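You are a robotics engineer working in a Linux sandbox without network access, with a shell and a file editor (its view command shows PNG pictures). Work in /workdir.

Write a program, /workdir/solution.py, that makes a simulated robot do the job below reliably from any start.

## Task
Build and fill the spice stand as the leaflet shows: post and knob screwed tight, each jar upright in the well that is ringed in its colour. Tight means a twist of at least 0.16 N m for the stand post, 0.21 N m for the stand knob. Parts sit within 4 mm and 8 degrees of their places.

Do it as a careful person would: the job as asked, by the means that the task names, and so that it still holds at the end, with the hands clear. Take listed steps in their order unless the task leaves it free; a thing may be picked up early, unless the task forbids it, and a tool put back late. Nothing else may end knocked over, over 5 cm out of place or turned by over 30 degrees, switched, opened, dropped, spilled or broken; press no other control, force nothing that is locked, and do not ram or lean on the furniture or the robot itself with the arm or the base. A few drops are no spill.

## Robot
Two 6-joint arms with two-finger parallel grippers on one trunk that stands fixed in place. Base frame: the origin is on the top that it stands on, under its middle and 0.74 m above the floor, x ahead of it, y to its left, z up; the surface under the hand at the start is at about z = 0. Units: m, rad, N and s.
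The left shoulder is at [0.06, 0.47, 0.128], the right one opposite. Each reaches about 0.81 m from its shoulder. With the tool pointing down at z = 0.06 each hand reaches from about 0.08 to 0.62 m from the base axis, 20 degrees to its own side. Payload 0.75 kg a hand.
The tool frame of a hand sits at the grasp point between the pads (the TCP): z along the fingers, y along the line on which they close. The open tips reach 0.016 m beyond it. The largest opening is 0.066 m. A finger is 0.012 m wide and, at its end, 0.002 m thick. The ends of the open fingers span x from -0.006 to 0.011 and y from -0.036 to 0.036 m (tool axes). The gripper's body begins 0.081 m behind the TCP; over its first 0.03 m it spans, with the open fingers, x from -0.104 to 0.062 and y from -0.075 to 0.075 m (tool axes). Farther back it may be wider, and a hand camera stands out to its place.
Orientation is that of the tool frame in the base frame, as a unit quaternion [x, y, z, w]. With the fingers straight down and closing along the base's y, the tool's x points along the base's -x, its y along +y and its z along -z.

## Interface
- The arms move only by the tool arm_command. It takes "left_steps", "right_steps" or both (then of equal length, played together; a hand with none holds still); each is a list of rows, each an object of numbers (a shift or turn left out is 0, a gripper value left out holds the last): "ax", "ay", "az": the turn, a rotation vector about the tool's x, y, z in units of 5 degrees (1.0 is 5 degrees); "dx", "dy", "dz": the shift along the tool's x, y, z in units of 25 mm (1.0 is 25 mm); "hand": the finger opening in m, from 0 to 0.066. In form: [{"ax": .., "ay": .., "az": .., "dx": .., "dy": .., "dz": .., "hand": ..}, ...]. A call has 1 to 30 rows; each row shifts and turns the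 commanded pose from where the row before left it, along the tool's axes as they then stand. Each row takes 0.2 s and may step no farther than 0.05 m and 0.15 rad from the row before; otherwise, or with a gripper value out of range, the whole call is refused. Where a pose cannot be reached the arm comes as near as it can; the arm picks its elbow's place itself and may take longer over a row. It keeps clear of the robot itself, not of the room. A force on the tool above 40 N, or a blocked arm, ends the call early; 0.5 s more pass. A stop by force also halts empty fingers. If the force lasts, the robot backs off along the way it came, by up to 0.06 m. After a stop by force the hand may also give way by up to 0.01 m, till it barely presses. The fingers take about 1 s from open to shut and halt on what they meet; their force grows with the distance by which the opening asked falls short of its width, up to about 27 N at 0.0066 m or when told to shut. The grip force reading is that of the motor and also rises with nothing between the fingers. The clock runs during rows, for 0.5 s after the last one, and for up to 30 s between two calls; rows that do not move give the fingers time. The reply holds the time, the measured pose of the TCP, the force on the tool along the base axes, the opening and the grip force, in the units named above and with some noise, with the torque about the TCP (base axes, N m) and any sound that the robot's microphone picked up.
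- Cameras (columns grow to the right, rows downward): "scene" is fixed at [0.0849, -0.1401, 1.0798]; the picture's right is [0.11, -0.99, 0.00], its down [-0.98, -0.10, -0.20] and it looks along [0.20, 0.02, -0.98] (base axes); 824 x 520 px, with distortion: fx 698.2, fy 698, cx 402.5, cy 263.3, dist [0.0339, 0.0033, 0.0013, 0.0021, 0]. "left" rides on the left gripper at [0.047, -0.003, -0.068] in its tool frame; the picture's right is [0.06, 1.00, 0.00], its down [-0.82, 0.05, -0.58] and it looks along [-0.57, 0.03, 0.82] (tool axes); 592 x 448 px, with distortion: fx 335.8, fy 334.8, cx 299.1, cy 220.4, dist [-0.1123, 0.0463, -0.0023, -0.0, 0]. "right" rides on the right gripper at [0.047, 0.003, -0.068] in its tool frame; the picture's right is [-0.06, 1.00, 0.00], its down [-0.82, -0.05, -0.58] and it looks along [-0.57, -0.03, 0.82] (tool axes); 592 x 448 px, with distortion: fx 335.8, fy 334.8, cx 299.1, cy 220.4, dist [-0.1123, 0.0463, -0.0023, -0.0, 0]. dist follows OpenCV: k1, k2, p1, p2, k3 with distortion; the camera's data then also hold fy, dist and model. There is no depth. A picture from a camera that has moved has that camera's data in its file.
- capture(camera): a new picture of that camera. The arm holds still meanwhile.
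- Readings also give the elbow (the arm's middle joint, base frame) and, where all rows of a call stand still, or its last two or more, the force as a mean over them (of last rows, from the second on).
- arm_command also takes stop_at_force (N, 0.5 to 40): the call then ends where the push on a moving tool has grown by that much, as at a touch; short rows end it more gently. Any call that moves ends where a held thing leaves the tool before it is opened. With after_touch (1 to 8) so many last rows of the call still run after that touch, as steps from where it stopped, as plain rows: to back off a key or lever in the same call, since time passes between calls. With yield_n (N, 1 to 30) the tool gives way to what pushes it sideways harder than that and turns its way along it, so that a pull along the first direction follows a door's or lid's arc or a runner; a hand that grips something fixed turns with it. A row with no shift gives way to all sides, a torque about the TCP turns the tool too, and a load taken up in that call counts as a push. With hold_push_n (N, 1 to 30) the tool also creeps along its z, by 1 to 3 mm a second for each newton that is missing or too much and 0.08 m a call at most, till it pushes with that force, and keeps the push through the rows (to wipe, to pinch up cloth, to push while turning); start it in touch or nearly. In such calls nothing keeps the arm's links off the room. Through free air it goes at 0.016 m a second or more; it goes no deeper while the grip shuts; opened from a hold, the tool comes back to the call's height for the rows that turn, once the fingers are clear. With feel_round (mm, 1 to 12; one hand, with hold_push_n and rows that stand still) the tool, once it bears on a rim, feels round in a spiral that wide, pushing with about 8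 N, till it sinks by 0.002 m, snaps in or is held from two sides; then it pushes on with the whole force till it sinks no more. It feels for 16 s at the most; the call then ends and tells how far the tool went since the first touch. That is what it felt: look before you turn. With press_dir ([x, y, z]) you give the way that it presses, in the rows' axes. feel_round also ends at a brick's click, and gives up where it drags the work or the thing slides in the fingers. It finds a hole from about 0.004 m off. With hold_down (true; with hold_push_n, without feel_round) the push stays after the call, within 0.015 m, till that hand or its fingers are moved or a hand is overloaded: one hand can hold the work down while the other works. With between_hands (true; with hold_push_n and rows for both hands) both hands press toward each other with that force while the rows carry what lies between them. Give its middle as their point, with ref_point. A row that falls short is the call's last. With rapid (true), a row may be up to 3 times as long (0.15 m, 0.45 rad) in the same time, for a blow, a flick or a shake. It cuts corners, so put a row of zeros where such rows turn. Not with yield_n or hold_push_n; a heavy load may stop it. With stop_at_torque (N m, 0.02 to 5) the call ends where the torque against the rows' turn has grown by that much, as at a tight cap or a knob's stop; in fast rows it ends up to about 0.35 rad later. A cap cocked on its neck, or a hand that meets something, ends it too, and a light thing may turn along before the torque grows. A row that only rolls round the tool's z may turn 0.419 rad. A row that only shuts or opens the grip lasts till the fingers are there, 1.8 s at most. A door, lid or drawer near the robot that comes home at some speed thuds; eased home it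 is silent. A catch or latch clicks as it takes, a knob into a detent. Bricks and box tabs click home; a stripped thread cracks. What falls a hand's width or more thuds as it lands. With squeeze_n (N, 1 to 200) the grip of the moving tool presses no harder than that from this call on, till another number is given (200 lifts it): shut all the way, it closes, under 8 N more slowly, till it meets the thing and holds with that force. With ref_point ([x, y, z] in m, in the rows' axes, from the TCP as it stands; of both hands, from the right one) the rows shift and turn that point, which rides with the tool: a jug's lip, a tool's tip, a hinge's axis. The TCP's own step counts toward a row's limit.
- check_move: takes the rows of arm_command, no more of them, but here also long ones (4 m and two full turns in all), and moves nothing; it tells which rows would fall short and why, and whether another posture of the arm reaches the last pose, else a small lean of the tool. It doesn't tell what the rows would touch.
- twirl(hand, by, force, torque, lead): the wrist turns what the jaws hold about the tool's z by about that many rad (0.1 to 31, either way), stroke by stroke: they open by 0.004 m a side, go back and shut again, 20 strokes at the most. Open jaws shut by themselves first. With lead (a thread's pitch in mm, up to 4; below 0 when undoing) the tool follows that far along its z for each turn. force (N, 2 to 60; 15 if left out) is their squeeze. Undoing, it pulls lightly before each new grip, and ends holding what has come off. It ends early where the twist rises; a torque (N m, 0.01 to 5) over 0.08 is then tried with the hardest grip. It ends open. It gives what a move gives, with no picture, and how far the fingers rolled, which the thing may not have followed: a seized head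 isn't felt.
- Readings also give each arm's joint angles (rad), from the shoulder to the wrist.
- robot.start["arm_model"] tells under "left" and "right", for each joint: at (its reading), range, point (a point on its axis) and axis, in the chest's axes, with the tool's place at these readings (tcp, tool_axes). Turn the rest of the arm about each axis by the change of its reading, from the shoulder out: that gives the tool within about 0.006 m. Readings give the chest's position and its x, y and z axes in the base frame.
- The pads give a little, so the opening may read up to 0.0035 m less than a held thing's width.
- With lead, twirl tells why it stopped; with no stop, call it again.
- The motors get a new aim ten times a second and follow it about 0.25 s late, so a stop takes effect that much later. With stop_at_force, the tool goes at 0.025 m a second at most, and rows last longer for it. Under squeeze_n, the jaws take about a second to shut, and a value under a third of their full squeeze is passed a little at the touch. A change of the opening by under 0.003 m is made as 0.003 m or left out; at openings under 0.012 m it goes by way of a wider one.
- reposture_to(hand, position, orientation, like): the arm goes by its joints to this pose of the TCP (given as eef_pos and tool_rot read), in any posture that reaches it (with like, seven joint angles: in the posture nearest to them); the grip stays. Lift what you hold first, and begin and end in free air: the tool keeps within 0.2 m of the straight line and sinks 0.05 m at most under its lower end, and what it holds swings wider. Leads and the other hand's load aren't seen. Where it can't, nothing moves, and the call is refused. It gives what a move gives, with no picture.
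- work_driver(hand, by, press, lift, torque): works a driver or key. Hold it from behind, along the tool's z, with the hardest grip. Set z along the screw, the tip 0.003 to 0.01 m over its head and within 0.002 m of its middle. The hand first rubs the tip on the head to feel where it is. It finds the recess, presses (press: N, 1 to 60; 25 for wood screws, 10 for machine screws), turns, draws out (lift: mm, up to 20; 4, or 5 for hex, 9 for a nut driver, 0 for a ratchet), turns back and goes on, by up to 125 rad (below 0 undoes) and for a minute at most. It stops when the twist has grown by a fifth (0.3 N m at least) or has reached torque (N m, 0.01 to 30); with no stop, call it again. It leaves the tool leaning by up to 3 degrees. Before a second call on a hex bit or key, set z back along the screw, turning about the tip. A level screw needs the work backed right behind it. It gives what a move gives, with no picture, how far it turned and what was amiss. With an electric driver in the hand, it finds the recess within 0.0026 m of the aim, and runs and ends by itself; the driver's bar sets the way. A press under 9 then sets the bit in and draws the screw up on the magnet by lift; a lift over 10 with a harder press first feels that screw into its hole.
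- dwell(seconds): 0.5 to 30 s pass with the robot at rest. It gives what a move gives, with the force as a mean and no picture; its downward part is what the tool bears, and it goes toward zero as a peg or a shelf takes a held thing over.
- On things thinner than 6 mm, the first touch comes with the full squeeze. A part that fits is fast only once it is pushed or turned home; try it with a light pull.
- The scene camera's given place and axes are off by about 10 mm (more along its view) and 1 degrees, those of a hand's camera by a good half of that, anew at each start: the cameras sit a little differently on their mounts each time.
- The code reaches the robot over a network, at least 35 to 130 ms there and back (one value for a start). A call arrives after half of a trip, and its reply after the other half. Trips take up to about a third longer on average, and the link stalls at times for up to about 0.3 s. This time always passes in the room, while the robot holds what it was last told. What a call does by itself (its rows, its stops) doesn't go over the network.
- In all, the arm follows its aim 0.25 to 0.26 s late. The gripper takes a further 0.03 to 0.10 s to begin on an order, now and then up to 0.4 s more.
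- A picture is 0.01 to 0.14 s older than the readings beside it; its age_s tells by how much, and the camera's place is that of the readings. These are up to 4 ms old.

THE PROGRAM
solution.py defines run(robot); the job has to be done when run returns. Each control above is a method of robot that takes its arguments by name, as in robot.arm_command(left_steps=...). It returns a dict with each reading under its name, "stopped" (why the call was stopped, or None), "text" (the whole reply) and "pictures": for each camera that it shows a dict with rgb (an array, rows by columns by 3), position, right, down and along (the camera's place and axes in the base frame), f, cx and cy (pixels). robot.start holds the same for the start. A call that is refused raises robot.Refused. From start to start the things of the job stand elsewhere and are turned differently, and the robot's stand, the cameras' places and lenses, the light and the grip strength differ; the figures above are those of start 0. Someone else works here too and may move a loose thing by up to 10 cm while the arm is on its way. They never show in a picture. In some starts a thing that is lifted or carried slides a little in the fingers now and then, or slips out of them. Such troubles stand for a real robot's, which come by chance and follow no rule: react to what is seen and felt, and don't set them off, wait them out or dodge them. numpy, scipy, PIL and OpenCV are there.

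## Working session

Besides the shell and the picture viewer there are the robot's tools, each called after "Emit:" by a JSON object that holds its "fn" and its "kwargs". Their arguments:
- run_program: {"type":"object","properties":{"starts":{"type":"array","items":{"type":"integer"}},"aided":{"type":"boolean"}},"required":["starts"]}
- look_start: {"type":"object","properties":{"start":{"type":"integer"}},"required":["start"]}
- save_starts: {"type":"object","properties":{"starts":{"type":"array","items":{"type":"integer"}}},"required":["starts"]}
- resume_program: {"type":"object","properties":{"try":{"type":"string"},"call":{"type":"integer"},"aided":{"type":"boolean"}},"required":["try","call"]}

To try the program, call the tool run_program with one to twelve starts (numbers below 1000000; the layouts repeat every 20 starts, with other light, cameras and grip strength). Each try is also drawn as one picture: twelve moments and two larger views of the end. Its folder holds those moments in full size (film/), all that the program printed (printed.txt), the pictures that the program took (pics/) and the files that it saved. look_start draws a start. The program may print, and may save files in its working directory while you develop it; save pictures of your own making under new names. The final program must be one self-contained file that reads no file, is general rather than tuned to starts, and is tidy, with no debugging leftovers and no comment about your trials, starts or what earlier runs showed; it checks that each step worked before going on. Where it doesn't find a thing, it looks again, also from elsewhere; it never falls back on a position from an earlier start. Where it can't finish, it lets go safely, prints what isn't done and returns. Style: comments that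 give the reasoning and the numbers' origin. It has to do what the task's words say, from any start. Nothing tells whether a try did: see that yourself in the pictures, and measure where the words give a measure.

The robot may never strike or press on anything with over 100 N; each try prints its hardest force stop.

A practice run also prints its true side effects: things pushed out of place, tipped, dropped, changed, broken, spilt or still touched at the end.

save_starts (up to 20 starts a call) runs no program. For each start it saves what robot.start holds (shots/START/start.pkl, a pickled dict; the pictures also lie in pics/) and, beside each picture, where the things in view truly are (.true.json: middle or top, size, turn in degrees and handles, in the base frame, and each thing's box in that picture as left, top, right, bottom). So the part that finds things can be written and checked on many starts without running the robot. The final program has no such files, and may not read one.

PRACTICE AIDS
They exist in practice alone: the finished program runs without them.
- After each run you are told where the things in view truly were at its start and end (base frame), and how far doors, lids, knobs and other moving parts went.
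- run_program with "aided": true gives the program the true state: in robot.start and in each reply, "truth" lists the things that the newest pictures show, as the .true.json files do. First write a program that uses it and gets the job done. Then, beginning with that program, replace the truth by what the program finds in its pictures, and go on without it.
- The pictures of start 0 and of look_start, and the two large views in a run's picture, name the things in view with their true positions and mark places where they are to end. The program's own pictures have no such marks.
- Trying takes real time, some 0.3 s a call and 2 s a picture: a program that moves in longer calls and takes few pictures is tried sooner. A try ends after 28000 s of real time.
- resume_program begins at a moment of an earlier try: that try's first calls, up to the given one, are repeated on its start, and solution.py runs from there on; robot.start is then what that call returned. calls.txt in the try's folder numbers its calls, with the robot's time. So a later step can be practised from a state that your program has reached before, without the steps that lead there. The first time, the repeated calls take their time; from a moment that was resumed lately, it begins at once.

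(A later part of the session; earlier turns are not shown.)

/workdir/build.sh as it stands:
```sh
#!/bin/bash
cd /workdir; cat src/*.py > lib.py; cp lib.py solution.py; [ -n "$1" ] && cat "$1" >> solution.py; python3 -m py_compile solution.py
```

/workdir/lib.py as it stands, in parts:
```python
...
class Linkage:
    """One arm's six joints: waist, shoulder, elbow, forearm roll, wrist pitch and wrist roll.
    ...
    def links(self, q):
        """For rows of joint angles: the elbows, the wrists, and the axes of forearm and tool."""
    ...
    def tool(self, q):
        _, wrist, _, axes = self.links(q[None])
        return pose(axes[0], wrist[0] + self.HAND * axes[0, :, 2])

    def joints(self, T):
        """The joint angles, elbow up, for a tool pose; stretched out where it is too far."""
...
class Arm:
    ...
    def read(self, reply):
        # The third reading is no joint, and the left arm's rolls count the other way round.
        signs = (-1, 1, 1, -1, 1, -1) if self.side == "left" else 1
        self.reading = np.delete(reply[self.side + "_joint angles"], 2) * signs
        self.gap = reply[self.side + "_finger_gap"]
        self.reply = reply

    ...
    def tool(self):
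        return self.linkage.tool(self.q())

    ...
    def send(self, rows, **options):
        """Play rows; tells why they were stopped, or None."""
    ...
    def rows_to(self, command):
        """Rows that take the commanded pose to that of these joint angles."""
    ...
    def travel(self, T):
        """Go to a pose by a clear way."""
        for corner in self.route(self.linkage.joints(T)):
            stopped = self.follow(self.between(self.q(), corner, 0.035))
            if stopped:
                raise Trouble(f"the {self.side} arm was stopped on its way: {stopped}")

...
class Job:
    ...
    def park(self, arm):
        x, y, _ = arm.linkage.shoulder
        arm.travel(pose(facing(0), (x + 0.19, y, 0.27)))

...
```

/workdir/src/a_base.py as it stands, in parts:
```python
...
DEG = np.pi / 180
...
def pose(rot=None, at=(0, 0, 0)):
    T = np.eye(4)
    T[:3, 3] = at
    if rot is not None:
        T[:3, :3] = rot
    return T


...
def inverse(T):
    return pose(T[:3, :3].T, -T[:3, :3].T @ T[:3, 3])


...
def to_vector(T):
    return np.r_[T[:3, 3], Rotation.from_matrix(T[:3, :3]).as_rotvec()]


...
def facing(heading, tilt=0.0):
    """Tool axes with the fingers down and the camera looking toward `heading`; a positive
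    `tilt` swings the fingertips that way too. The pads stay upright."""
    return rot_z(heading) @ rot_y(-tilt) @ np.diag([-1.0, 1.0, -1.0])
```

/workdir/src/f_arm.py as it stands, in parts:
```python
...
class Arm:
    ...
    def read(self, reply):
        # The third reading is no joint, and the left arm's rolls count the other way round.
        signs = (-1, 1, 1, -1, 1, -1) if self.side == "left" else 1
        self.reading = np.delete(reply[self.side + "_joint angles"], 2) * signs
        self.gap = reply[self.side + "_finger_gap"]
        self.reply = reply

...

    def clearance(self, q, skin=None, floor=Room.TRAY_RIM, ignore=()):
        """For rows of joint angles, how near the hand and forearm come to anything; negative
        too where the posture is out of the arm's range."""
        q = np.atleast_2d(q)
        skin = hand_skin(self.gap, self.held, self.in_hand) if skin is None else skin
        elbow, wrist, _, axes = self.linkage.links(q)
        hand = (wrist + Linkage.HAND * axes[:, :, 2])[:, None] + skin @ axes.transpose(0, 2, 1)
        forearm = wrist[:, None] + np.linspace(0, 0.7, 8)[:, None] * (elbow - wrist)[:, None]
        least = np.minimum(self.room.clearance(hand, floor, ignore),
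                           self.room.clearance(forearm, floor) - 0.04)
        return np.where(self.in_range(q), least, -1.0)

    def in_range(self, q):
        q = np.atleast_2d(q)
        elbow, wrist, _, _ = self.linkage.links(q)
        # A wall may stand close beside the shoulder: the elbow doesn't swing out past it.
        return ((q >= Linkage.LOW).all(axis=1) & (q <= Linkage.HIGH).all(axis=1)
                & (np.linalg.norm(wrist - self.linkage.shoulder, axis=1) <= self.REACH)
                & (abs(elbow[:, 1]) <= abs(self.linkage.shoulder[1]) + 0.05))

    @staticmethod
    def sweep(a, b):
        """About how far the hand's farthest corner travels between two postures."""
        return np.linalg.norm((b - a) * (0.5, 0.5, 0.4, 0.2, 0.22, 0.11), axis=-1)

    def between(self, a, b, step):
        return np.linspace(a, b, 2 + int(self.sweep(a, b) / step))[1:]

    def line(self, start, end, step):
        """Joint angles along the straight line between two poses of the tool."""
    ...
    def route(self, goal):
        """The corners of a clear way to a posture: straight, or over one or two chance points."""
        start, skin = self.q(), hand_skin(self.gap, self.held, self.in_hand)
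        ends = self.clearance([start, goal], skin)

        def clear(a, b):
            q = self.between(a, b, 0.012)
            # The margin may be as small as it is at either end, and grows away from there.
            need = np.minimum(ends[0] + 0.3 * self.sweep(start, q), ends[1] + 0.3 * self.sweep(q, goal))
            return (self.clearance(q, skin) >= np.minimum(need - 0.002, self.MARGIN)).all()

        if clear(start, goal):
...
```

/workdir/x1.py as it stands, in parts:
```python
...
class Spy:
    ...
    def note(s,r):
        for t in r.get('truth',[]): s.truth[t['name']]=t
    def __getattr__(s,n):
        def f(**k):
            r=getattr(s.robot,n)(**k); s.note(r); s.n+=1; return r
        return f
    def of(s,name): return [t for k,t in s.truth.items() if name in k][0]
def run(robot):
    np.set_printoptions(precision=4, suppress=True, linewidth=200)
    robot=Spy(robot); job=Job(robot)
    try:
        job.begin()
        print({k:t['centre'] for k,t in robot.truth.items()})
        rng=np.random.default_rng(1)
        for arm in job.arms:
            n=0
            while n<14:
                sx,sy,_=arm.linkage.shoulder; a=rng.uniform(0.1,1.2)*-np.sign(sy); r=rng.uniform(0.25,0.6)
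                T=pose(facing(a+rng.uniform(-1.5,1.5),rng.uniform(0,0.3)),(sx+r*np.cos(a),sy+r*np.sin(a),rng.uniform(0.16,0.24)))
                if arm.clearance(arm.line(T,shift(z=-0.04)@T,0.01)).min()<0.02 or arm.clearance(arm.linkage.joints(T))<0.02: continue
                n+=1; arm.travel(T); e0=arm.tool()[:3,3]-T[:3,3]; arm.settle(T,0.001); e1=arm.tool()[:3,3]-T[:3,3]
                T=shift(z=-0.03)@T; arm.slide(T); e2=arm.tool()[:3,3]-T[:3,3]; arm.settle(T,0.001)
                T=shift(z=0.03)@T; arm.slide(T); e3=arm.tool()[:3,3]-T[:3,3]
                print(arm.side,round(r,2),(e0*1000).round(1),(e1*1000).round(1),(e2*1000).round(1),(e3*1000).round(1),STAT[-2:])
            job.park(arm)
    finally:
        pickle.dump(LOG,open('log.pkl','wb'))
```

```bash
cd /workdir && sed -n 1,40p runs/006_start9/calls.txt | cut -c1-260; python3 - <<'EOF'
import pickle,numpy as np
np.set_printoptions(precision=0,suppress=True,linewidth=200)
L=pickle.load(open('runs/006_start9/log.pkl','rb'))
for l in [l for l in L if l[0]=='left'][:30]:
    print(l[2]*1000,(l[3]-l[2])*1000,(l[2]-l[4])*1000,l[5])
EOF
```

```text
1 3.4 s arm_command
2 9.6 s arm_command
3 9.7 s capture
4 13.5 s arm_command
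5 13.6 s capture
6 16.2 s arm_command
7 16.3 s capture
8 18.9 s arm_command
9 18.9 s capture
10 22.5 s arm_command
11 22.6 s capture
12 28.6 s arm_command
13 28.6 s capture
14 32.2 s arm_command
15 32.3 s capture
16 34.9 s arm_command
17 35.0 s capture
18 41.5 s arm_command
19 46.9 s arm_command
20 47.0 s capture
21 52.8 s arm_command
22 52.9 s capture
23 58.6 s arm_command
24 62.4 s arm_command
25 62.5 s capture
26 64.4 s arm_command
27 64.5 s capture
28 66.1 s arm_command
29 66.2 s capture
30 67.8 s arm_command
31 67.8 s capture
32 70.0 s arm_command
33 70.1 s capture
34 71.7 s arm_command
35 71.7 s capture
36 74.7 s arm_command
37 74.8 s capture
38 76.8 s arm_command
39 76.9 s capture
40 80.8 s arm_command
[  21. -553. 1929.  -10. 1756.   17.] [-18. -13.   9.  10.  -6. -14.] [ 21.  -7.  -6. -10.   3.  17.] [ 1. -1.  1.  0. -1.  1.]
[-757.   75. 1733. -457.  993.  981.] [ -5.  18. -16. -10.  -7.  10.] [-13. -14.  11.   7.   1. -24.] [-1.  1. -1. -1. -1.  1.]
[-869.  262. 1288. -201. 1342.  698.] [-5.  4. -2. -4. -2.  1.] [ -0.  13. -13.  14.   5. -15.] [-1.  1. -1.  1.  1. -1.]
[-1121.   276.  1398.    -0.  1138.    10.] [  1.   0.  17.  -6. -13.  -2.] [-6.  4. -9.  2.  6.  2.] [-1.  1.  1.  1. -1. -1.]
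[-1302.   360.  1274.   199.  1243.  -658.] [-3.  5. -9. -4. -2. -3.] [ 4. -5.  7. -2.  0.  2.] [-1.  1. -1.  1.  1. -1.]
[-1119.   468.   817.    -0.  1726.    14.] [  4.  15. -28. -11.  15.   2.] [ -3. -10.  18.   1. -17.   8.] [ 1.  1. -1. -1.  1.  1.]
[-1115.   761.   641.    -2.  1600.     5.] [  2.  10. -18.  -9.  -0.  -3.] [  2.   5. -10.  -2. -13.  -0.] [ 1.  1. -1.  0. -1. -1.]
[-822.  747.  684. -302. 1637. 1134.] [  4. -47.  14. -14.  -8.  10.] [-3. 34.  3.  3. 23. -8.] [ 1. -1.  1. -1.  1.  1.]
[-600.  517. 1070. -541. 1456. 1433.] [  1. -33.   5.  -8.  -3.   5.] [  3. -14.   9.  -6.  -5.   5.] [ 1. -1.  1. -1. -1.  1.]
[-1112.  -108.  1943.    -9.   756.    19.] [ -4. -22.   6.  -2.  -7.  -9.] [  1. -12.  -1.  -2.   4.   6.] [-1. -1.  1.  1. -1. -1.]
[  -9. -572. 1943.   -2. 1672.  -24.] [-14.  -5. -19.  13.  14. -18.] [ 16. -16.   2. -15. -17.   9.] [ 1. -1. -1.  1.  1. -1.]
[-908.  126. 1557. -119. 1182.  562.] [ -3.  13. -10. -10.  -9.   8.] [-12.  -3. -10.   1.   2.  -3.] [-1.  1. -1. -1. -1.  1.]
[-904.  133. 1564. -120. 1175.  571.] [ 5.  9.  9. -9. -4.  3.] [-8.  4. -3. -1. -5.  6.] [ 1.  1.  1.  0. -1.  1.]
[-895.  133. 1571. -122. 1194.  552.] [ 4. -9.  4. -7. -0. -5.] [  1.   4.   4.  -2.  14. -13.] [ 1. -1.  1.  0.  1. -1.]
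[-894.  133. 1569. -103. 1182.  562.] [  3. -13. -12.  -4.  -6.   6.] [ 1.  4.  2. 17.  2. -3.] [ 0. -1. -1.  1. -1.  1.]
[-895.  133. 1566. -122. 1178.  567.] [ -4. -17. -12.  -8.  -5.   4.] [ 1.  4. -1. -2. -2.  2.] [-1. -1. -1. -1. -1.  1.]
[-897.  150. 1635. -124. 1094.  578.] [ -2.   5.  14.  -7. -13.   6.] [ -2.   4. -10.  -0.   9.  -1.] [ 0.  1.  1. -1. -1.  1.]
[-897.  138. 1566. -124. 1176.  567.] [ -2. -26. -11.  -0.   3.  -6.] [ 0.  9. -1. -3. -4.  2.] [ 0. -1. -1.  1.  1. -1.]
[-614. -244. 1991.   -9. 1265.  269.] [  7. -20.   8.   3.   8.  -2.] [-3. -6.  6. -4. -4. -5.] [ 1. -1.  1.  1.  1. -1.]
[-609. -246. 1988.   -5. 1269.  271.] [  4.  13. -15.   3.   8.   8.] [ 2. -8.  3.  0. -0. -3.] [ 1.  1. -1.  1.  1.  1.]
[-613. -237. 1981.   -2. 1274.  278.] [ -2.  12. -11.  -0.   3.   4.] [-2.  1. -4.  3.  5.  4.] [-1.  1. -1.  0.  0.  1.]
[-611. -216. 2066.  -12. 1155.  276.] [ 4. 13.  7. -1. -2. -1.] [  0.  -1.   1.  -6. -11.  -0.] [ 1.  1.  1. -1. -1. -1.]
[-606. -215. 2073.   -9. 1166.  279.] [-1. 12. -0.  6.  8. -4.] [ 5.  1.  7. -3.  0.  3.] [0. 0. 0. 1. 1. 0.]
[-613. -215. 2065.   -2. 1178.  271.] [ -1.  12. -11.   2.  -4.   0.] [-2.  0.  0.  4. 12. -5.] [-1.  0. -1.  1.  0. -1.]
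[-611. -215. 2063.   -5. 1169.  272.] [ 3. 12. -9. -2. -7.  7.] [ 0.  0. -2.  1.  3. -4.] [ 1.  0.  0. -1. -1.  1.]
[-609. -243. 1983.   -7. 1274.  278.] [  1. -16.  -9.  -0.   3.   3.] [ 2. -5. -2. -2.  5.  4.] [ 0. -1. -1.  0.  1.  1.]
[-935. -234. 1824.   -0. 1194.   28.] [-7.  9. -9. -1. -8. -5.] [6. 3. 0. 3. 1. 5.] [-1.  1. -1.  1. -1. -1.]
[-948. -237. 1822.    2. 1189.   14.] [ -0. -16.  -7.  -7.  -3.   4.] [-7.  0. -2.  5. -5. -9.] [-1. -1.  0. -1.  0. -1.]
[-941. -239. 1826.   -5. 1192.   21.] [  3. -14.   5.  -5.   4.   5.] [ 0. -2.  2. -2. -1. -2.] [ 1.  0.  1. -1.  1.  1.]
[-939. -232. 1915.   -5. 1089.   21.] [ 1. 11.  7. -5. -5.  8.] [ 2. -1. -3.  0. -4. -2.] [ 0.  1.  1.  0. -1.  1.]
```

```bash
cd /workdir && python3 - <<'EOF'
p='src/f_arm.py'; s=open(p).read()
a=s.index('    def in_range(self, q):'); b=s.index('    @staticmethod\n    def sweep')
s=s[:a]+'''    def slack(self, q):
        """For rows of joint angles, how far they are inside the arm's range, about in m."""
        q = np.atleast_2d(q)
        elbow, wrist, _, _ = self.linkage.links(q)
        # A wall may stand close beside the shoulder: the elbow doesn't swing out past it.
        return np.min([0.2 * np.minimum(q - Linkage.LOW, Linkage.HIGH - q).min(axis=1),
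                       self.REACH - np.linalg.norm(wrist - self.linkage.shoulder, axis=1),
                       abs(self.linkage.shoulder[1]) + 0.05 - abs(elbow[:, 1])], axis=0)

'''+s[b:]
s=s.replace('''ignore=()):
        """For rows of joint angles, how near the hand and forearm come to anything; negative
        too where the posture is out of the arm's range."""''','''ignore=(), stretch=0.0):
        """For rows of joint angles, how near the hand and forearm come to anything; negative
        too where the posture is out of the arm's range by more than `stretch`."""''')
s=s.replace("return np.where(self.in_range(q), least, -1.0)","return np.where(self.slack(q) >= -stretch, least, -1.0)")
s=s.replace("ends = self.clearance([start, goal], skin)","stretch = max(0.0, 0.002 - self.slack([start, goal]).min())\n        ends = self.clearance([start, goal], skin, stretch=stretch)")
s=s.replace("return (self.clearance(q, skin) >= np.minimum(need - 0.002, self.MARGIN)).all()","return (self.clearance(q, skin, stretch=stretch) >= np.minimum(need - 0.002, self.MARGIN)).all()")
open(p,'w').write(s)
p='x1.py'; s=open(p).read()
s=s.replace("s.note(r); s.n+=1; return r","""s.note(r); s.n+=1
            odd=[l for l in r.get('text','').split('\\n') if not l.startswith(('time_s','left_','right_','chest','left joints','right joints'))]
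            if odd and n!='capture': print('  call',s.n,n,odd)
            return r""")
s=s.replace("while n<14","while n<6")
open(p,'w').write(s)
i=s.index('def run'); open('spy.py','w').write(s[:i])
EOF
./build.sh x1.py
```

```text
(no output)
```

Emit:
{"fn": "run_program", "kwargs": {"starts": [9], "aided": true}}

```text
start 9: the program ran to its end; ended at 256 s after 177 calls; force stops 0; side effects: none; picture: runs/007_start9/film.png
truly, at the start (base frame, m): spice stand foot middle [0.332, -0.112, 0.022], turned -86.0 degrees; spice tier middle [0.339, -0.449, 0.014], turned -64.0 degrees; green oregano jar middle [0.332, 0.162, 0.042], turned 1.0 degrees; white sea salt jar middle [0.249, 0.225, 0.042], turned 8.0 degrees; red paprika jar middle [0.415, 0.099, 0.042], turned 15.0 degrees; blue thyme jar middle [0.315, 0.305, 0.042], turned 22.0 degrees; yellow mustard jar middle [0.398, 0.242, 0.042], turned 1.0 degrees; brown cumin jar middle [0.266, 0.082, 0.042], turned 8.0 degrees; orange cayenne jar middle [0.241, 0.296, 0.042], turned 15.0 degrees; purple sage jar middle [0.34, 0.09, 0.042], turned 22.0 degrees; black allspice jar middle [0.257, 0.153, 0.042], turned 1.0 degrees; teal parsley jar middle [0.39, 0.313, 0.042], turned 8.0 degrees; pink ginger jar middle [0.323, 0.233, 0.042], turned 15.0 degrees; stand post middle [0.392, -0.308, 0.074], turned -89.0 degrees; stand knob middle [0.282, -0.31, 0.023], turned -89.0 degrees; pale blue jar tray middle [0.328, 0.197, 0.006], turned -83.0 degrees
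truly, at the end (base frame, m): spice stand foot middle [0.332, -0.112, 0.022], turned -86.0 degrees; spice tier middle [0.339, -0.449, 0.014], turned -64.0 degrees; green oregano jar middle [0.332, 0.162, 0.042], turned 1.0 degrees; white sea salt jar middle [0.249, 0.225, 0.042], turned 8.0 degrees; red paprika jar middle [0.415, 0.099, 0.042], turned 15.0 degrees; blue thyme jar middle [0.315, 0.305, 0.042], turned 22.0 degrees; yellow mustard jar middle [0.398, 0.242, 0.042], turned 1.0 degrees; brown cumin jar middle [0.266, 0.082, 0.042], turned 8.0 degrees; orange cayenne jar middle [0.241, 0.296, 0.042], turned 15.0 degrees; purple sage jar middle [0.34, 0.09, 0.042], turned 22.0 degrees; black allspice jar middle [0.257, 0.153, 0.042], turned 1.0 degrees; teal parsley jar middle [0.39, 0.313, 0.042], turned 8.0 degrees; pink ginger jar middle [0.323, 0.233, 0.042], turned 15.0 degrees; stand post middle [0.392, -0.308, 0.074], turned -89.0 degrees; stand knob middle [0.282, -0.31, 0.023], turned -89.0 degrees; cream parts tray middle [0.339, -0.409, 0.01], turned -89.0 degrees
6 0.9 0.9 1.1] [ 0.2  0.3 -0.   0.8 -3.1 -0.4] [ 0.3387 -0.109   0.0281 -0.      0.     -1.4996]
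left 12 92 [221, 258, 284, 270, 288, 263, 168, 132, 252] [0.6 0.6 0.5 0.9 0.2 0.7 0.9 1.1 0.9] [ 1.4  0.4 -0.1 -0.7  3.6  1.9] [ 0.3324 -0.1074  0.0281 -0.      0.     -1.4908]
green jar [0.328 0.166 0.004] 0.83
white jar [0.242 0.225 0.004] 0.82
red jar [0.412 0.104 0.004] 0.61
blue jar [0.31  0.309 0.004] 0.76
yellow jar [0.393 0.248 0.004] 0.83
brown jar [0.264 0.086 0.004] 0.81
pink jar [0.319 0.238 0.004] 0.8
orange jar [0.235 0.3   0.004] 0.8
purple jar [0.338 0.094 0.004] 0.76
black jar [0.254 0.157 0.004] 0.93
teal jar [0.384 0.319 0.004] 0.83
post [ 0.395 -0.302  0.004] 0.94
knob [ 0.285 -0.306  0.004] 0.97
{'spice stand foot': [0.332, -0.112, 0.022], 'spice tier': [0.339, -0.449, 0.014], 'green oregano jar': [0.332, 0.162, 0.042], 'white sea salt jar': [0.249, 0.225, 0.042], 'red paprika jar': [0.415, 0.099, 0.042], 'blue thyme jar': [0.315, 0.305, 0.042], 'yellow mustard jar': [0.398, 0.242, 0.042], 'brown cumin jar': [0.266, 0.082, 0.042], 'orange cayenne jar': [0.241, 0.296, 0.042], 'purple sage jar': [0.34, 0.09, 0.042], 'black allspice jar': [0.257, 0.153, 0.042], 'teal parsley jar': [0.39, 0.313, 0.042], 'pink ginger jar': [0.323, 0.233, 0.042], 'stand post': [0.392, -0.308, 0.074], 'stand knob': [0.282, -0.31, 0.023], 'pale blue jar tray': [0.328, 0.197, 0.006], 'cream parts tray': [0.339, -0.409, 0.01], 'spice leaflet': [0.596, -0.086, 0.133]}
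left 0.44 [-2.4 -0.7  3.4] [-0.  -0.4 -1.1] [0.1 0.4 0. ] [ 1.2  0.4 -0.8] [5, 0]
left 0.3 [-2.1 -1.6  2.5] [-0.7 -0.2 -0.5] [-0.1  0.1  1. ] [-0.1  1.7  0.4] [3, 0]
left 0.35 [ 2.3 -0.9 -0. ] [-0.2 -0.8  0.3] [-0.6  1.8  1.4] [-2.8  0.1 -0.6] [2, 1]
left 0.44 [-0.2 -1.4 -0.6] [-0.8  0.  -0.8] [ 0.5 -0.4 -6.3] [ 1.8 -0.2 -0.3] [1, 1]
left 0.29 [-2.6  0.6  6.6] [0.7 0.3 1.4] [ 0.4 -1.4  1.1] [ 0.4  0.5 -2.3] [4, 1]
left 0.43 [ 0.2  1.  -1.6] [-0.3  0.3  0.2] [-1.1 -0.2  0.9] [-0.4  0.7 -1.5] [7, 99]
right 0.53 [-56.9  15.2 -71.7] [-0.7  0.2  0.9] [-2.1 -6.4 -4.9] [2.8 5.5 0. ] [99, 2]
right 0.25 [ 15.7   9.8 -28.2] [0.6 0.1 1. ] [ 1.4 -2.1 -1. ] [-0.9  2.5  1. ] [99, 2]
right 0.33 [-8.   3.6 17.4] [0.2 0.1 0. ] [ 0.8 -4.1  0.2] [-1.6  1.  -1.3] [6, 1]
right 0.42 [ 1.1 15.9 37.8] [-0.6 -0.4  0.2] [-1.6 -4.7  1.4] [1.5 3.9 2.8] [99, 3]
right 0.34 [ 11.7 -45.5 -26.5] [-0.1  2.4 -0.8] [ 3.  -5.2  1.8] [-0.3  2.4 -0.3] [99, 4]
right 0.31 [ 3.9 -9.7 -1.2] [0.5 0.5 1.5] [-1.3 -3.8  2.6] [ 0.2  2.8 -2. ] [6, 99]
```

```bash
cd /workdir && grep -v "^{" runs/007_start9/printed.txt | cut -c1-330 | head -40
```

```text
  call 21 arm_command ["right hand out of reach, approached as far as the arm can: row 26 (row 26: the arm would meet the robot's body; short by 0.011 m and 0.105 rad)"]
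right 112 99 [252, 282, 271, 251, 269, 288, 253, 208, 260] [1.  0.9 0.7 0.7 1.  0.6 0.9 0.9 1.1] [ 0.2  0.3 -0.   0.8 -3.1 -0.4] [ 0.3387 -0.109   0.0281 -0.      0.     -1.4996]
left 12 92 [221, 258, 284, 270, 288, 263, 168, 132, 252] [0.6 0.6 0.5 0.9 0.2 0.7 0.9 1.1 0.9] [ 1.4  0.4 -0.1 -0.7  3.6  1.9] [ 0.3324 -0.1074  0.0281 -0.      0.     -1.4908]
green jar [0.328 0.166 0.004] 0.83
white jar [0.242 0.225 0.004] 0.82
red jar [0.412 0.104 0.004] 0.61
blue jar [0.31  0.309 0.004] 0.76
yellow jar [0.393 0.248 0.004] 0.83
brown jar [0.264 0.086 0.004] 0.81
pink jar [0.319 0.238 0.004] 0.8
orange jar [0.235 0.3   0.004] 0.8
purple jar [0.338 0.094 0.004] 0.76
black jar [0.254 0.157 0.004] 0.93
teal jar [0.384 0.319 0.004] 0.83
post [ 0.395 -0.302  0.004] 0.94
knob [ 0.285 -0.306  0.004] 0.97
left 0.44 [-2.4 -0.7  3.4] [-0.  -0.4 -1.1] [0.1 0.4 0. ] [ 1.2  0.4 -0.8] [5, 0]
left 0.3 [-2.1 -1.6  2.5] [-0.7 -0.2 -0.5] [-0.1  0.1  1. ] [-0.1  1.7  0.4] [3, 0]
left 0.35 [ 2.3 -0.9 -0. ] [-0.2 -0.8  0.3] [-0.6  1.8  1.4] [-2.8  0.1 -0.6] [2, 1]
left 0.44 [-0.2 -1.4 -0.6] [-0.8  0.  -0.8] [ 0.5 -0.4 -6.3] [ 1.8 -0.2 -0.3] [1, 1]
left 0.29 [-2.6  0.6  6.6] [0.7 0.3 1.4] [ 0.4 -1.4  1.1] [ 0.4  0.5 -2.3] [4, 1]
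left 0.43 [ 0.2  1.  -1.6] [-0.3  0.3  0.2] [-1.1 -0.2  0.9] [-0.4  0.7 -1.5] [7, 99]
right 0.53 [-56.9  15.2 -71.7] [-0.7  0.2  0.9] [-2.1 -6.4 -4.9] [2.8 5.5 0. ] [99, 2]
right 0.25 [ 15.7   9.8 -28.2] [0.6 0.1 1. ] [ 1.4 -2.1 -1. ] [-0.9  2.5  1. ] [99, 2]
right 0.33 [-8.   3.6 17.4] [0.2 0.1 0. ] [ 0.8 -4.1  0.2] [-1.6  1.  -1.3] [6, 1]
right 0.42 [ 1.1 15.9 37.8] [-0.6 -0.4  0.2] [-1.6 -4.7  1.4] [1.5 3.9 2.8] [99, 3]
right 0.34 [ 11.7 -45.5 -26.5] [-0.1  2.4 -0.8] [ 3.  -5.2  1.8] [-0.3  2.4 -0.3] [99, 4]
right 0.31 [ 3.9 -9.7 -1.2] [0.5 0.5 1.5] [-1.3 -3.8  2.6] [ 0.2  2.8 -2. ] [6, 99]
```

```bash
cd /workdir && cat spy.py > x2.py && cat >> x2.py <<'EOF'
def run(robot):
    np.set_printoptions(precision=0, suppress=True, linewidth=200)
    robot=Spy(robot); job=Job(robot); data=[]
    rng=np.random.default_rng(1)
    for arm in job.arms: job.park(arm)
    for arm in job.arms:
        T=arm.linkage.tool(arm.command); t0=arm.reply['time_s']; q0=arm.reading
        r=robot.reposture_to(hand=arm.side,position=T[:3,3].tolist(),orientation=Rotation.from_matrix(T[:3,:3]).as_quat().tolist(),like=arm.reply[arm.side+'_joint angles'])
        arm.read(r); print('reposture',r['time_s'],(arm.reading-q0)*1000,(arm.command-arm.reading)*1000)
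        n=0
        while n<12:
            sx,sy,_=arm.linkage.shoulder; a=rng.uniform(0.1,1.2)*-np.sign(sy); r=rng.uniform(0.2,0.6)
            T=pose(facing(a+rng.uniform(-1.5,1.5),rng.uniform(0,0.3)),(sx+r*np.cos(a),sy+r*np.sin(a),rng.uniform(0.2,0.26)))
            q=arm.linkage.joints(T)
            if arm.clearance(q)<0.02 or arm.slack(q)<0.005: continue
            n+=1; arm.travel(T); out=[]
            for d in (1,-1,1,-1):
                arm.send(sum([arm.rows_to(c) for c in np.linspace(arm.command,q+d*np.array([.03,.06,-.04,.03,.03,.03]),5)[1:]],[]))
                out.append((arm.command-arm.reading)*np.array([1,1,1,1,1,1]))
            out=np.array(out); data.append((arm.side,q,out))
            print(arm.side,q*1000,'w',(out[2]-out[3])*1000,(out[2]-out[1])*1000,'mid',(out[2]+out[3])*500)
        job.park(arm)
    # where the hand meets its own forearm
    arm=job.arms[1]; q=np.array([0.5,0.3,1.1,0,1.3,0]); arm.travel(arm.linkage.tool(q))
    for q5 in (0,0.8,1.3,1.6,1.9,2.2,2.5,2.8,3.0):
        rows=[];keep=arm.command
        path=[q+[0,0,0,0,0,q5*k/3] for k in (1,2,3)]+[q+[0,0,0,0,0.04*k,q5] for k in range(1,23)]
        for p in path:
            a,b=arm.linkage.tool(arm.command),arm.linkage.tool(p); w=to_vector(inverse(a)@b); arm.command=p
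            rows.append(dict(zip(("dx","dy","dz","ax","ay","az"),np.r_[w[:3]/0.025,w[3:]/(5*DEG)].tolist())))
        arm.command=keep
        print(q5,robot.robot.check_move(right_steps=rows)['text'][:260])
    pickle.dump(data,open('log.pkl','wb'))
EOF
./build.sh x2.py
```

```text
(no output)
```

Emit:
{"fn": "run_program", "kwargs": {"starts": [9,1], "aided": true}}

```text
start 9: the program ran to its end; ended at 234 s after 136 calls; force stops 0; side effects: none; picture: runs/008_start9/film.png
truly, at the start (base frame, m): spice stand foot middle [0.332, -0.112, 0.022], turned -86.0 degrees; spice tier middle [0.339, -0.449, 0.014], turned -64.0 degrees; green oregano jar middle [0.332, 0.162, 0.042], turned 1.0 degrees; white sea salt jar middle [0.249, 0.225, 0.042], turned 8.0 degrees; red paprika jar middle [0.415, 0.099, 0.042], turned 15.0 degrees; blue thyme jar middle [0.315, 0.305, 0.042], turned 22.0 degrees; yellow mustard jar middle [0.398, 0.242, 0.042], turned 1.0 degrees; brown cumin jar middle [0.266, 0.082, 0.042], turned 8.0 degrees; orange cayenne jar middle [0.241, 0.296, 0.042], turned 15.0 degrees; purple sage jar middle [0.34, 0.09, 0.042], turned 22.0 degrees; black allspice jar middle [0.257, 0.153, 0.042], turned 1.0 degrees; teal parsley jar middle [0.39, 0.313, 0.042], turned 8.0 degrees; pink ginger jar middle [0.323, 0.233, 0.042], turned 15.0 degrees; stand post middle [0.392, -0.308, 0.074], turned -89.0 degrees; stand knob middle [0.282, -0.31, 0.023], turned -89.0 degrees; pale blue jar tray middle [0.328, 0.197, 0.006], turned -83.0 degrees
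truly, at the end (base frame, m): spice stand foot middle [0.332, -0.112, 0.022], turned -86.0 degrees; spice tier middle [0.339, -0.449, 0.014], turned -64.0 degrees; green oregano jar middle [0.332, 0.162, 0.042], turned 1.0 degrees; white sea salt jar middle [0.249, 0.225, 0.042], turned 8.0 degrees; red paprika jar middle [0.415, 0.099, 0.042], turned 15.0 degrees; blue thyme jar middle [0.315, 0.305, 0.042], turned 22.0 degrees; yellow mustard jar middle [0.398, 0.242, 0.042], turned 1.0 degrees; brown cumin jar middle [0.266, 0.082, 0.042], turned 8.0 degrees; orange cayenne jar middle [0.241, 0.296, 0.042], turned 15.0 degrees; purple sage jar middle [0.34, 0.09, 0.042], turned 22.0 degrees; black allspice jar middle [0.257, 0.153, 0.042], turned 1.0 degrees; teal parsley jar middle [0.39, 0.313, 0.042], turned 8.0 degrees; pink ginger jar middle [0.323, 0.233, 0.042], turned 15.0 degrees; stand post middle [0.392, -0.308, 0.074], turned -89.0 degrees; stand knob middle [0.282, -0.31, 0.023], turned -89.0 degrees; spice leaflet middle [0.596, -0.086, 0.133], turned -87.0 degrees
.   365.  1006.   245.  1714. -1318.] w [  6.  50. -33.   9.  19.   3.] [  6.  41. -17.   6.   9.   1.] mid [ -3. -28.   1.   3.  -3.  -4.]
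left [-858. -229. 1748.   47. 1580. -836.] w [  8.  27. -23.   4.  17.   8.] [  5.  29. -21.   4.  12.   2.] mid [ -6. -11.  -9.   2.   1.  -9.]
left [-860. -289. 1917.   -1. 1512.  312.] w [ 13.  27. -18.   8.  11.  13.] [ 11.  33. -24.  10.   9.  11.] mid [ -6. -10.  -9.   1.  -1.  -7.]
reposture 118.1 [ 26.  -3.   8. -23.  -1.  14.] [ 6.  1. -6. -3. -1.  7.]
right [ 523. -453. 1964.   49. 1528. -439.] w [  4.  24. -22.   4.  11.   6.] [  4.  26. -22.   6.   9.   6.] mid [-2. -7. -4.  4. -5.  0.]
right [  725.    -7.  1523.   176.  1555. -1193.] w [  6.  31. -17.   4.  11.   8.] [  6.  32. -24.   6.  16.   9.] mid [  2. -13. -12.   3.   4.   4.]
right [ 597.   85. 1541. -261. 1366. 1066.] w [  7.  32. -15.   6.   4.   4.] [  7.  34. -19.   6.   9.   9.] mid [  4. -18.  -5.  -5.  -1.   5.]
right [ 271. -156. 1761.  -54. 1343.  274.] w [  7.  31. -21.   2.  11.  13.] [  6.  31. -24.   2.  13.   9.] mid [  1. -13.  -8.  -1.  -2.   1.]
right [ 561. -414. 2014.  -69. 1492.  951.] w [  6.  21. -17.   6.  12.  13.] [  6.  15. -12.   6.  10.   7.] mid [  0. -14.  -3.  -0.  -2.  -2.]
right [  337.   236.  1214.   233.  1677. -1495.] w [ 11.  38. -24.   1.  11.  10.] [  7.  35. -19.   4.  11.   4.] mid [ -3. -21.  -6.   5.  -1.  -2.]
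right [  844.   237.  1267.   202.  1590. -1336.] w [  0.  35. -18.  13.   7.   5.] [  6.  37. -23.   6.  11.  12.] mid [  1. -18. -14.   2.   3.   4.]
right [ 200.  104. 1434.  -31. 1578.  876.] w [ 10.  38. -28.   4.  14.  10.] [  4.  34. -24.   4.  13.   4.] mid [  0. -21.  -6.  -3.   2.  -1.]
right [ 887. -201. 1864.  124. 1379. -900.] w [  4.  26. -14.   8.   2.   1.] [  9.  28. -19.   6.   7.   8.] mid [  4. -14.  -9.  -0.   1.   7.]
right [1252. -122. 1800. -171. 1272.  739.] w [  4.  31. -21.   8.  11.   7.] [  2.  31. -22.  10.  18.   4.] mid [ -1. -12. -11.   2.   3.  -4.]
right [ 924. -319. 1829.  -23. 1566.  339.] w [  1.  24. -21.  13.  13.  -3.] [ -2.  26. -22.  11.  13.  -5.] mid [ -3. -11. -10.   0.   4.  -4.]
right [  407.    -9.  1479.    59.  1658. -1350.] w [  9.  28. -14.   6.   6.   9.] [ 6. 24. -7.  6. -1.  4.] mid [ -0. -22.  -3.   2.  -3.  -2.]
0 every row is in reach
0.8 every row is in reach
1.3 every row is in reach
1.6 every row is in reach
1.9 every row is in reach
2.2 every row is in reach
2.5 every row is in reach
2.8 every row is in reach
3.0 every row is in reach

start 1: the program ran to its end; ended at 243 s after 136 calls; force stops 0; side effects: none; picture: runs/008_start1/film.png
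truly, at the start (base frame, m): spice stand foot middle [0.332, -0.112, 0.022], turned -86.0 degrees; spice tier middle [0.335, -0.466, 0.014], turned -58.0 degrees; green oregano jar middle [0.33, 0.132, 0.042], turned -7.0 degrees; white sea salt jar middle [0.256, 0.206, 0.042], turned 0.0 degrees; red paprika jar middle [0.404, 0.059, 0.042], turned 7.0 degrees; blue thyme jar middle [0.333, 0.276, 0.042], turned 14.0 degrees; yellow mustard jar middle [0.406, 0.203, 0.042], turned -7.0 degrees; brown cumin jar middle [0.254, 0.062, 0.042], turned 0.0 degrees; orange cayenne jar middle [0.258, 0.278, 0.042], turned 7.0 degrees; purple sage jar middle [0.329, 0.06, 0.042], turned 14.0 degrees; black allspice jar middle [0.255, 0.134, 0.042], turned -7.0 degrees; teal parsley jar middle [0.408, 0.275, 0.042], turned 0.0 degrees; pink ginger jar middle [0.331, 0.204, 0.042], turned 7.0 degrees; stand post middle [0.373, -0.32, 0.074], turned -83.0 degrees; stand knob middle [0.264, -0.333, 0.023], turned -83.0 degrees; pale blue jar tray middle [0.331, 0.168, 0.006], turned -91.0 degrees
truly, at the end (base frame, m): spice stand foot middle [0.332, -0.112, 0.022], turned -86.0 degrees; spice tier middle [0.335, -0.466, 0.014], turned -58.0 degrees; green oregano jar middle [0.33, 0.132, 0.042], turned -7.0 degrees; white sea salt jar middle [0.256, 0.206, 0.042], turned 0.0 degrees; red paprika jar middle [0.404, 0.059, 0.042], turned 7.0 degrees; blue thyme jar middle [0.333, 0.276, 0.042], turned 14.0 degrees; yellow mustard jar middle [0.406, 0.203, 0.042], turned -7.0 degrees; brown cumin jar middle [0.254, 0.062, 0.042], turned 0.0 degrees; orange cayenne jar middle [0.258, 0.278, 0.042], turned 7.0 degrees; purple sage jar middle [0.329, 0.06, 0.042], turned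 14.0 degrees; black allspice jar middle [0.255, 0.134, 0.042], turned -7.0 degrees; teal parsley jar middle [0.408, 0.275, 0.042], turned 0.0 degrees; pink ginger jar middle [0.331, 0.204, 0.042], turned 7.0 degrees; stand post middle [0.373, -0.32, 0.074], turned -83.0 degrees; stand knob middle [0.264, -0.333, 0.023], turned -83.0 degrees; spice leaflet middle [0.603, -0.09, 0.133], turned -89.0 degrees
call 102 arm_command ['head pan, tilt: [-0.232, 1.023]']
  call 103 arm_command ['head pan, tilt: [-0.232, 1.023]']
  call 104 arm_command ['head pan, tilt: [-0.232, 1.023]']
  call 105 arm_command ['head pan, tilt: [-0.232, 1.023]']
right [ 200.  104. 1434.  -31. 1578.  876.] w [  2.  33. -17.   8.   8.   0.] [  2.  34. -19.   8.  10.   2.] mid [  2. -18.  -9.  -3.   2.   5.]
  call 106 arm_command ['head pan, tilt: [-0.232, 1.023]']
  call 107 arm_command ['head pan, tilt: [-0.232, 1.023]']
  call 108 arm_command ['head pan, tilt: [-0.232, 1.023]']
  call 109 arm_command ['head pan, tilt: [-0.232, 1.023]']
  call 110 arm_command ['head pan, tilt: [-0.232, 1.023]']
right [ 887. -201. 1864.  124. 1379. -900.] w [  4.  25. -14.   6.   6.   6.] [  6.  24. -10.   7.   1.  10.] mid [ -1. -13.  -7.   4.  -2.  -0.]
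  call 111 arm_command ['head pan, tilt: [-0.232, 1.023]']
  call 112 arm_command ['head pan, tilt: [-0.232, 1.023]']
  call 113 arm_command ['head pan, tilt: [-0.232, 1.023]']
  call 114 arm_command ['head pan, tilt: [-0.232, 1.023]']
  call 115 arm_command ['head pan, tilt: [-0.232, 1.023]']
right [1252. -122. 1800. -171. 1272.  739.] w [ 11.  34. -20.   2.  15.   8.] [  7.  31. -18.   8.  11.   3.] mid [ -2. -13.  -8.   1.  -1.  -1.]
  call 116 arm_command ['head pan, tilt: [-0.232, 1.023]']
  call 117 arm_command ['head pan, tilt: [-0.232, 1.023]']
  call 118 arm_command ['head pan, tilt: [-0.232, 1.023]']
  call 119 arm_command ['head pan, tilt: [-0.232, 1.023]']
  call 120 arm_command ['head pan, tilt: [-0.232, 1.023]']
right [ 924. -319. 1829.  -23. 1566.  339.] w [  4.  31. -20.  12.   8.  -1.] [ 11.  28. -18.   3.  10.   6.] mid [  1. -10.  -7.  -2.  -1.   1.]
  call 121 arm_command ['head pan, tilt: [-0.232, 1.023]']
  call 122 arm_command ['head pan, tilt: [-0.232, 1.023]']
  call 123 arm_command ['head pan, tilt: [-0.232, 1.023]']
  call 124 arm_command ['head pan, tilt: [-0.232, 1.023]']
  call 125 arm_command ['head pan, tilt: [-0.232, 1.023]']
right [  407.    -9.  1479.    59.  1658. -1350.] w [  5.  32. -18.   5.  12.   0.] [  5.  29. -16.   7.   8.   0.] mid [ -0. -16.  -8.   1.   0.  -1.]
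  call 126 arm_command ['head pan, tilt: [-0.232, 1.023]']
  call 127 arm_command ['head pan, tilt: [-0.232, 1.023]']
0 every row is in reach
0.8 every row is in reach
1.3 every row is in reach
1.6 every row is in reach
1.9 every row is in reach
2.2 every row is in reach
2.5 every row is in reach
2.8 every row is in reach
3.0 every row is in reach
```

```bash
cd /workdir && python3 - <<'EOF'
import pickle,numpy as np,sys
sys.path.insert(0,'.')
from lib import *
np.set_printoptions(precision=4,suppress=True,linewidth=200)
D=pickle.load(open('runs/008_start9/log.pkl','rb'))+pickle.load(open('runs/008_start1/log.pkl','rb'))
lk=Linkage((0,0,0))
q=np.array([d[1] for d in D]); O=np.array([d[2] for d in D]); e,w,_,_=lk.links(q); r=np.hypot(w[:,0],w[:,1]); re=e[:,0]*np.cos(q[:,0])+e[:,1]*np.sin(q[:,0])
for j in range(6):
    for nm,y in (('a',np.r_[O[:,0,j],O[:,2,j]]),('b',np.r_[O[:,1,j],O[:,3,j]])):
        X=np.c_[np.ones(len(r)),r-0.4]; X=np.vstack([X,X]); c=np.linalg.lstsq(X,y,rcond=None)[0]
        print(j,nm,c*1000,(y-X@c).std()*1000,y.std()*1000)
EOF
sed -i "s/'right joints'))/'right joints','head pan'))/" spy.py
cat spy.py > x2.py && cat >> x2.py <<'EOF'
def run(robot):
    robot=Spy(robot); job=Job(robot)
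    for arm in job.arms: job.park(arm)
    def chk(arm,T):
        w=to_vector(inverse(arm.linkage.tool(arm.command))@T)
        return robot.robot.check_move(**{arm.side+'_steps':[dict(zip(("dx","dy","dz","ax","ay","az"),np.r_[w[:3]/0.025,w[3:]/(5*DEG)].tolist()))]})['text']
    arm=job.arms[1]
    print(chk(arm,arm.linkage.tool(np.array([1.39,-0.36,1.99,-.26,1.3,.907]))))
    for z in (0.07,0.22):
      for x in (0.08,0.11,0.14,0.17,0.2):
        out=''
        for y in np.arange(-0.35,0.06,0.05):
            t=chk(arm,pose(facing(0.8),(x,y,z))); out+='.' if 'every row' in t else 'B' if 'body' in t else '?'
        print(z,x,out)
    print(t)
EOF
./build.sh x2.py
```

```text
0 a [ 2.5389 10.8808] 2.546935426885454 2.6969775010484596
0 b [-3.667  10.9243] 3.0174312028107635 3.146110607888677
1 a [ -1.723  -30.3885] 2.5968349521329657 3.588975459503679
1 b [-37.832  -97.3224] 3.1123717363352132 8.522562263260342
2 a [-15.7068   2.9314] 3.6978120297483974 3.70552581662717
2 b [3.1012 9.1869] 3.8848313788182964 3.9563644724328335
3 a [ 3.2877 -3.6976] 2.9724831511609016 2.9877282980551034
3 b [-2.8172 -5.0552] 2.8499382908928865 2.879580576307101
4 a [4.9019 2.6409] 3.0679388220084958 3.0754838454207496
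4 b [-5.4232  1.8315] 2.916618540766048 2.9204379012649264
5 a [2.2191 6.8683] 4.120722546966832 4.158588832976046
5 b [-4.1205 11.9378] 4.012888770281996 4.129211271190475
```

Emit:
{"fn": "run_program", "kwargs": {"starts": [9], "aided": true}}

```text
start 9: the program ran to its end; ended at 16 s after 93 calls; force stops 0; side effects: none; picture: runs/009_start9/film.png
truly, at the start (base frame, m): spice stand foot middle [0.332, -0.112, 0.022], turned -86.0 degrees; spice tier middle [0.339, -0.449, 0.014], turned -64.0 degrees; green oregano jar middle [0.332, 0.162, 0.042], turned 1.0 degrees; white sea salt jar middle [0.249, 0.225, 0.042], turned 8.0 degrees; red paprika jar middle [0.415, 0.099, 0.042], turned 15.0 degrees; blue thyme jar middle [0.315, 0.305, 0.042], turned 22.0 degrees; yellow mustard jar middle [0.398, 0.242, 0.042], turned 1.0 degrees; brown cumin jar middle [0.266, 0.082, 0.042], turned 8.0 degrees; orange cayenne jar middle [0.241, 0.296, 0.042], turned 15.0 degrees; purple sage jar middle [0.34, 0.09, 0.042], turned 22.0 degrees; black allspice jar middle [0.257, 0.153, 0.042], turned 1.0 degrees; teal parsley jar middle [0.39, 0.313, 0.042], turned 8.0 degrees; pink ginger jar middle [0.323, 0.233, 0.042], turned 15.0 degrees; stand post middle [0.392, -0.308, 0.074], turned -89.0 degrees; stand knob middle [0.282, -0.31, 0.023], turned -89.0 degrees; pale blue jar tray middle [0.328, 0.197, 0.006], turned -83.0 degrees
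truly, at the end (base frame, m): spice stand foot middle [0.332, -0.112, 0.022], turned -86.0 degrees; spice tier middle [0.339, -0.449, 0.014], turned -64.0 degrees; green oregano jar middle [0.332, 0.162, 0.042], turned 1.0 degrees; white sea salt jar middle [0.249, 0.225, 0.042], turned 8.0 degrees; red paprika jar middle [0.415, 0.099, 0.042], turned 15.0 degrees; blue thyme jar middle [0.315, 0.305, 0.042], turned 22.0 degrees; yellow mustard jar middle [0.398, 0.242, 0.042], turned 1.0 degrees; brown cumin jar middle [0.266, 0.082, 0.042], turned 8.0 degrees; orange cayenne jar middle [0.241, 0.296, 0.042], turned 15.0 degrees; purple sage jar middle [0.34, 0.09, 0.042], turned 22.0 degrees; black allspice jar middle [0.257, 0.153, 0.042], turned 1.0 degrees; teal parsley jar middle [0.39, 0.313, 0.042], turned 8.0 degrees; pink ginger jar middle [0.323, 0.233, 0.042], turned 15.0 degrees; stand post middle [0.392, -0.308, 0.074], turned -89.0 degrees; stand knob middle [0.282, -0.31, 0.023], turned -89.0 degrees; cream parts tray middle [0.339, -0.409, 0.01], turned -89.0 degrees
right hand would fall short: row 1 (row 1: the arm would meet the robot's body; short by 0.02 m and 0.035 rad; no clear posture reaches the last pose from here; it does with the tool turned by [-0.122, 0.227, 0.0] rad about the base axes)
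0.07 0.08 BBBBBBBBB
0.07 0.11 B..BBBBBB
0.07 0.14 .....BBBB
0.07 0.17 ........B
0.07 0.2 .........
0.22 0.08 BBBBBBBBB
0.22 0.11 ...BBBBBB
0.22 0.14 .....BBBB
0.22 0.17 .......BB
0.22 0.2 ........?
right hand would fall short: row 1 (row 1: the arm is stretched; short by 0.01 m and 0.017 rad; no clear posture reaches the last pose from here; it does with the tool turned by [0.524, 0.0, 0.0] rad about the base axes)
```

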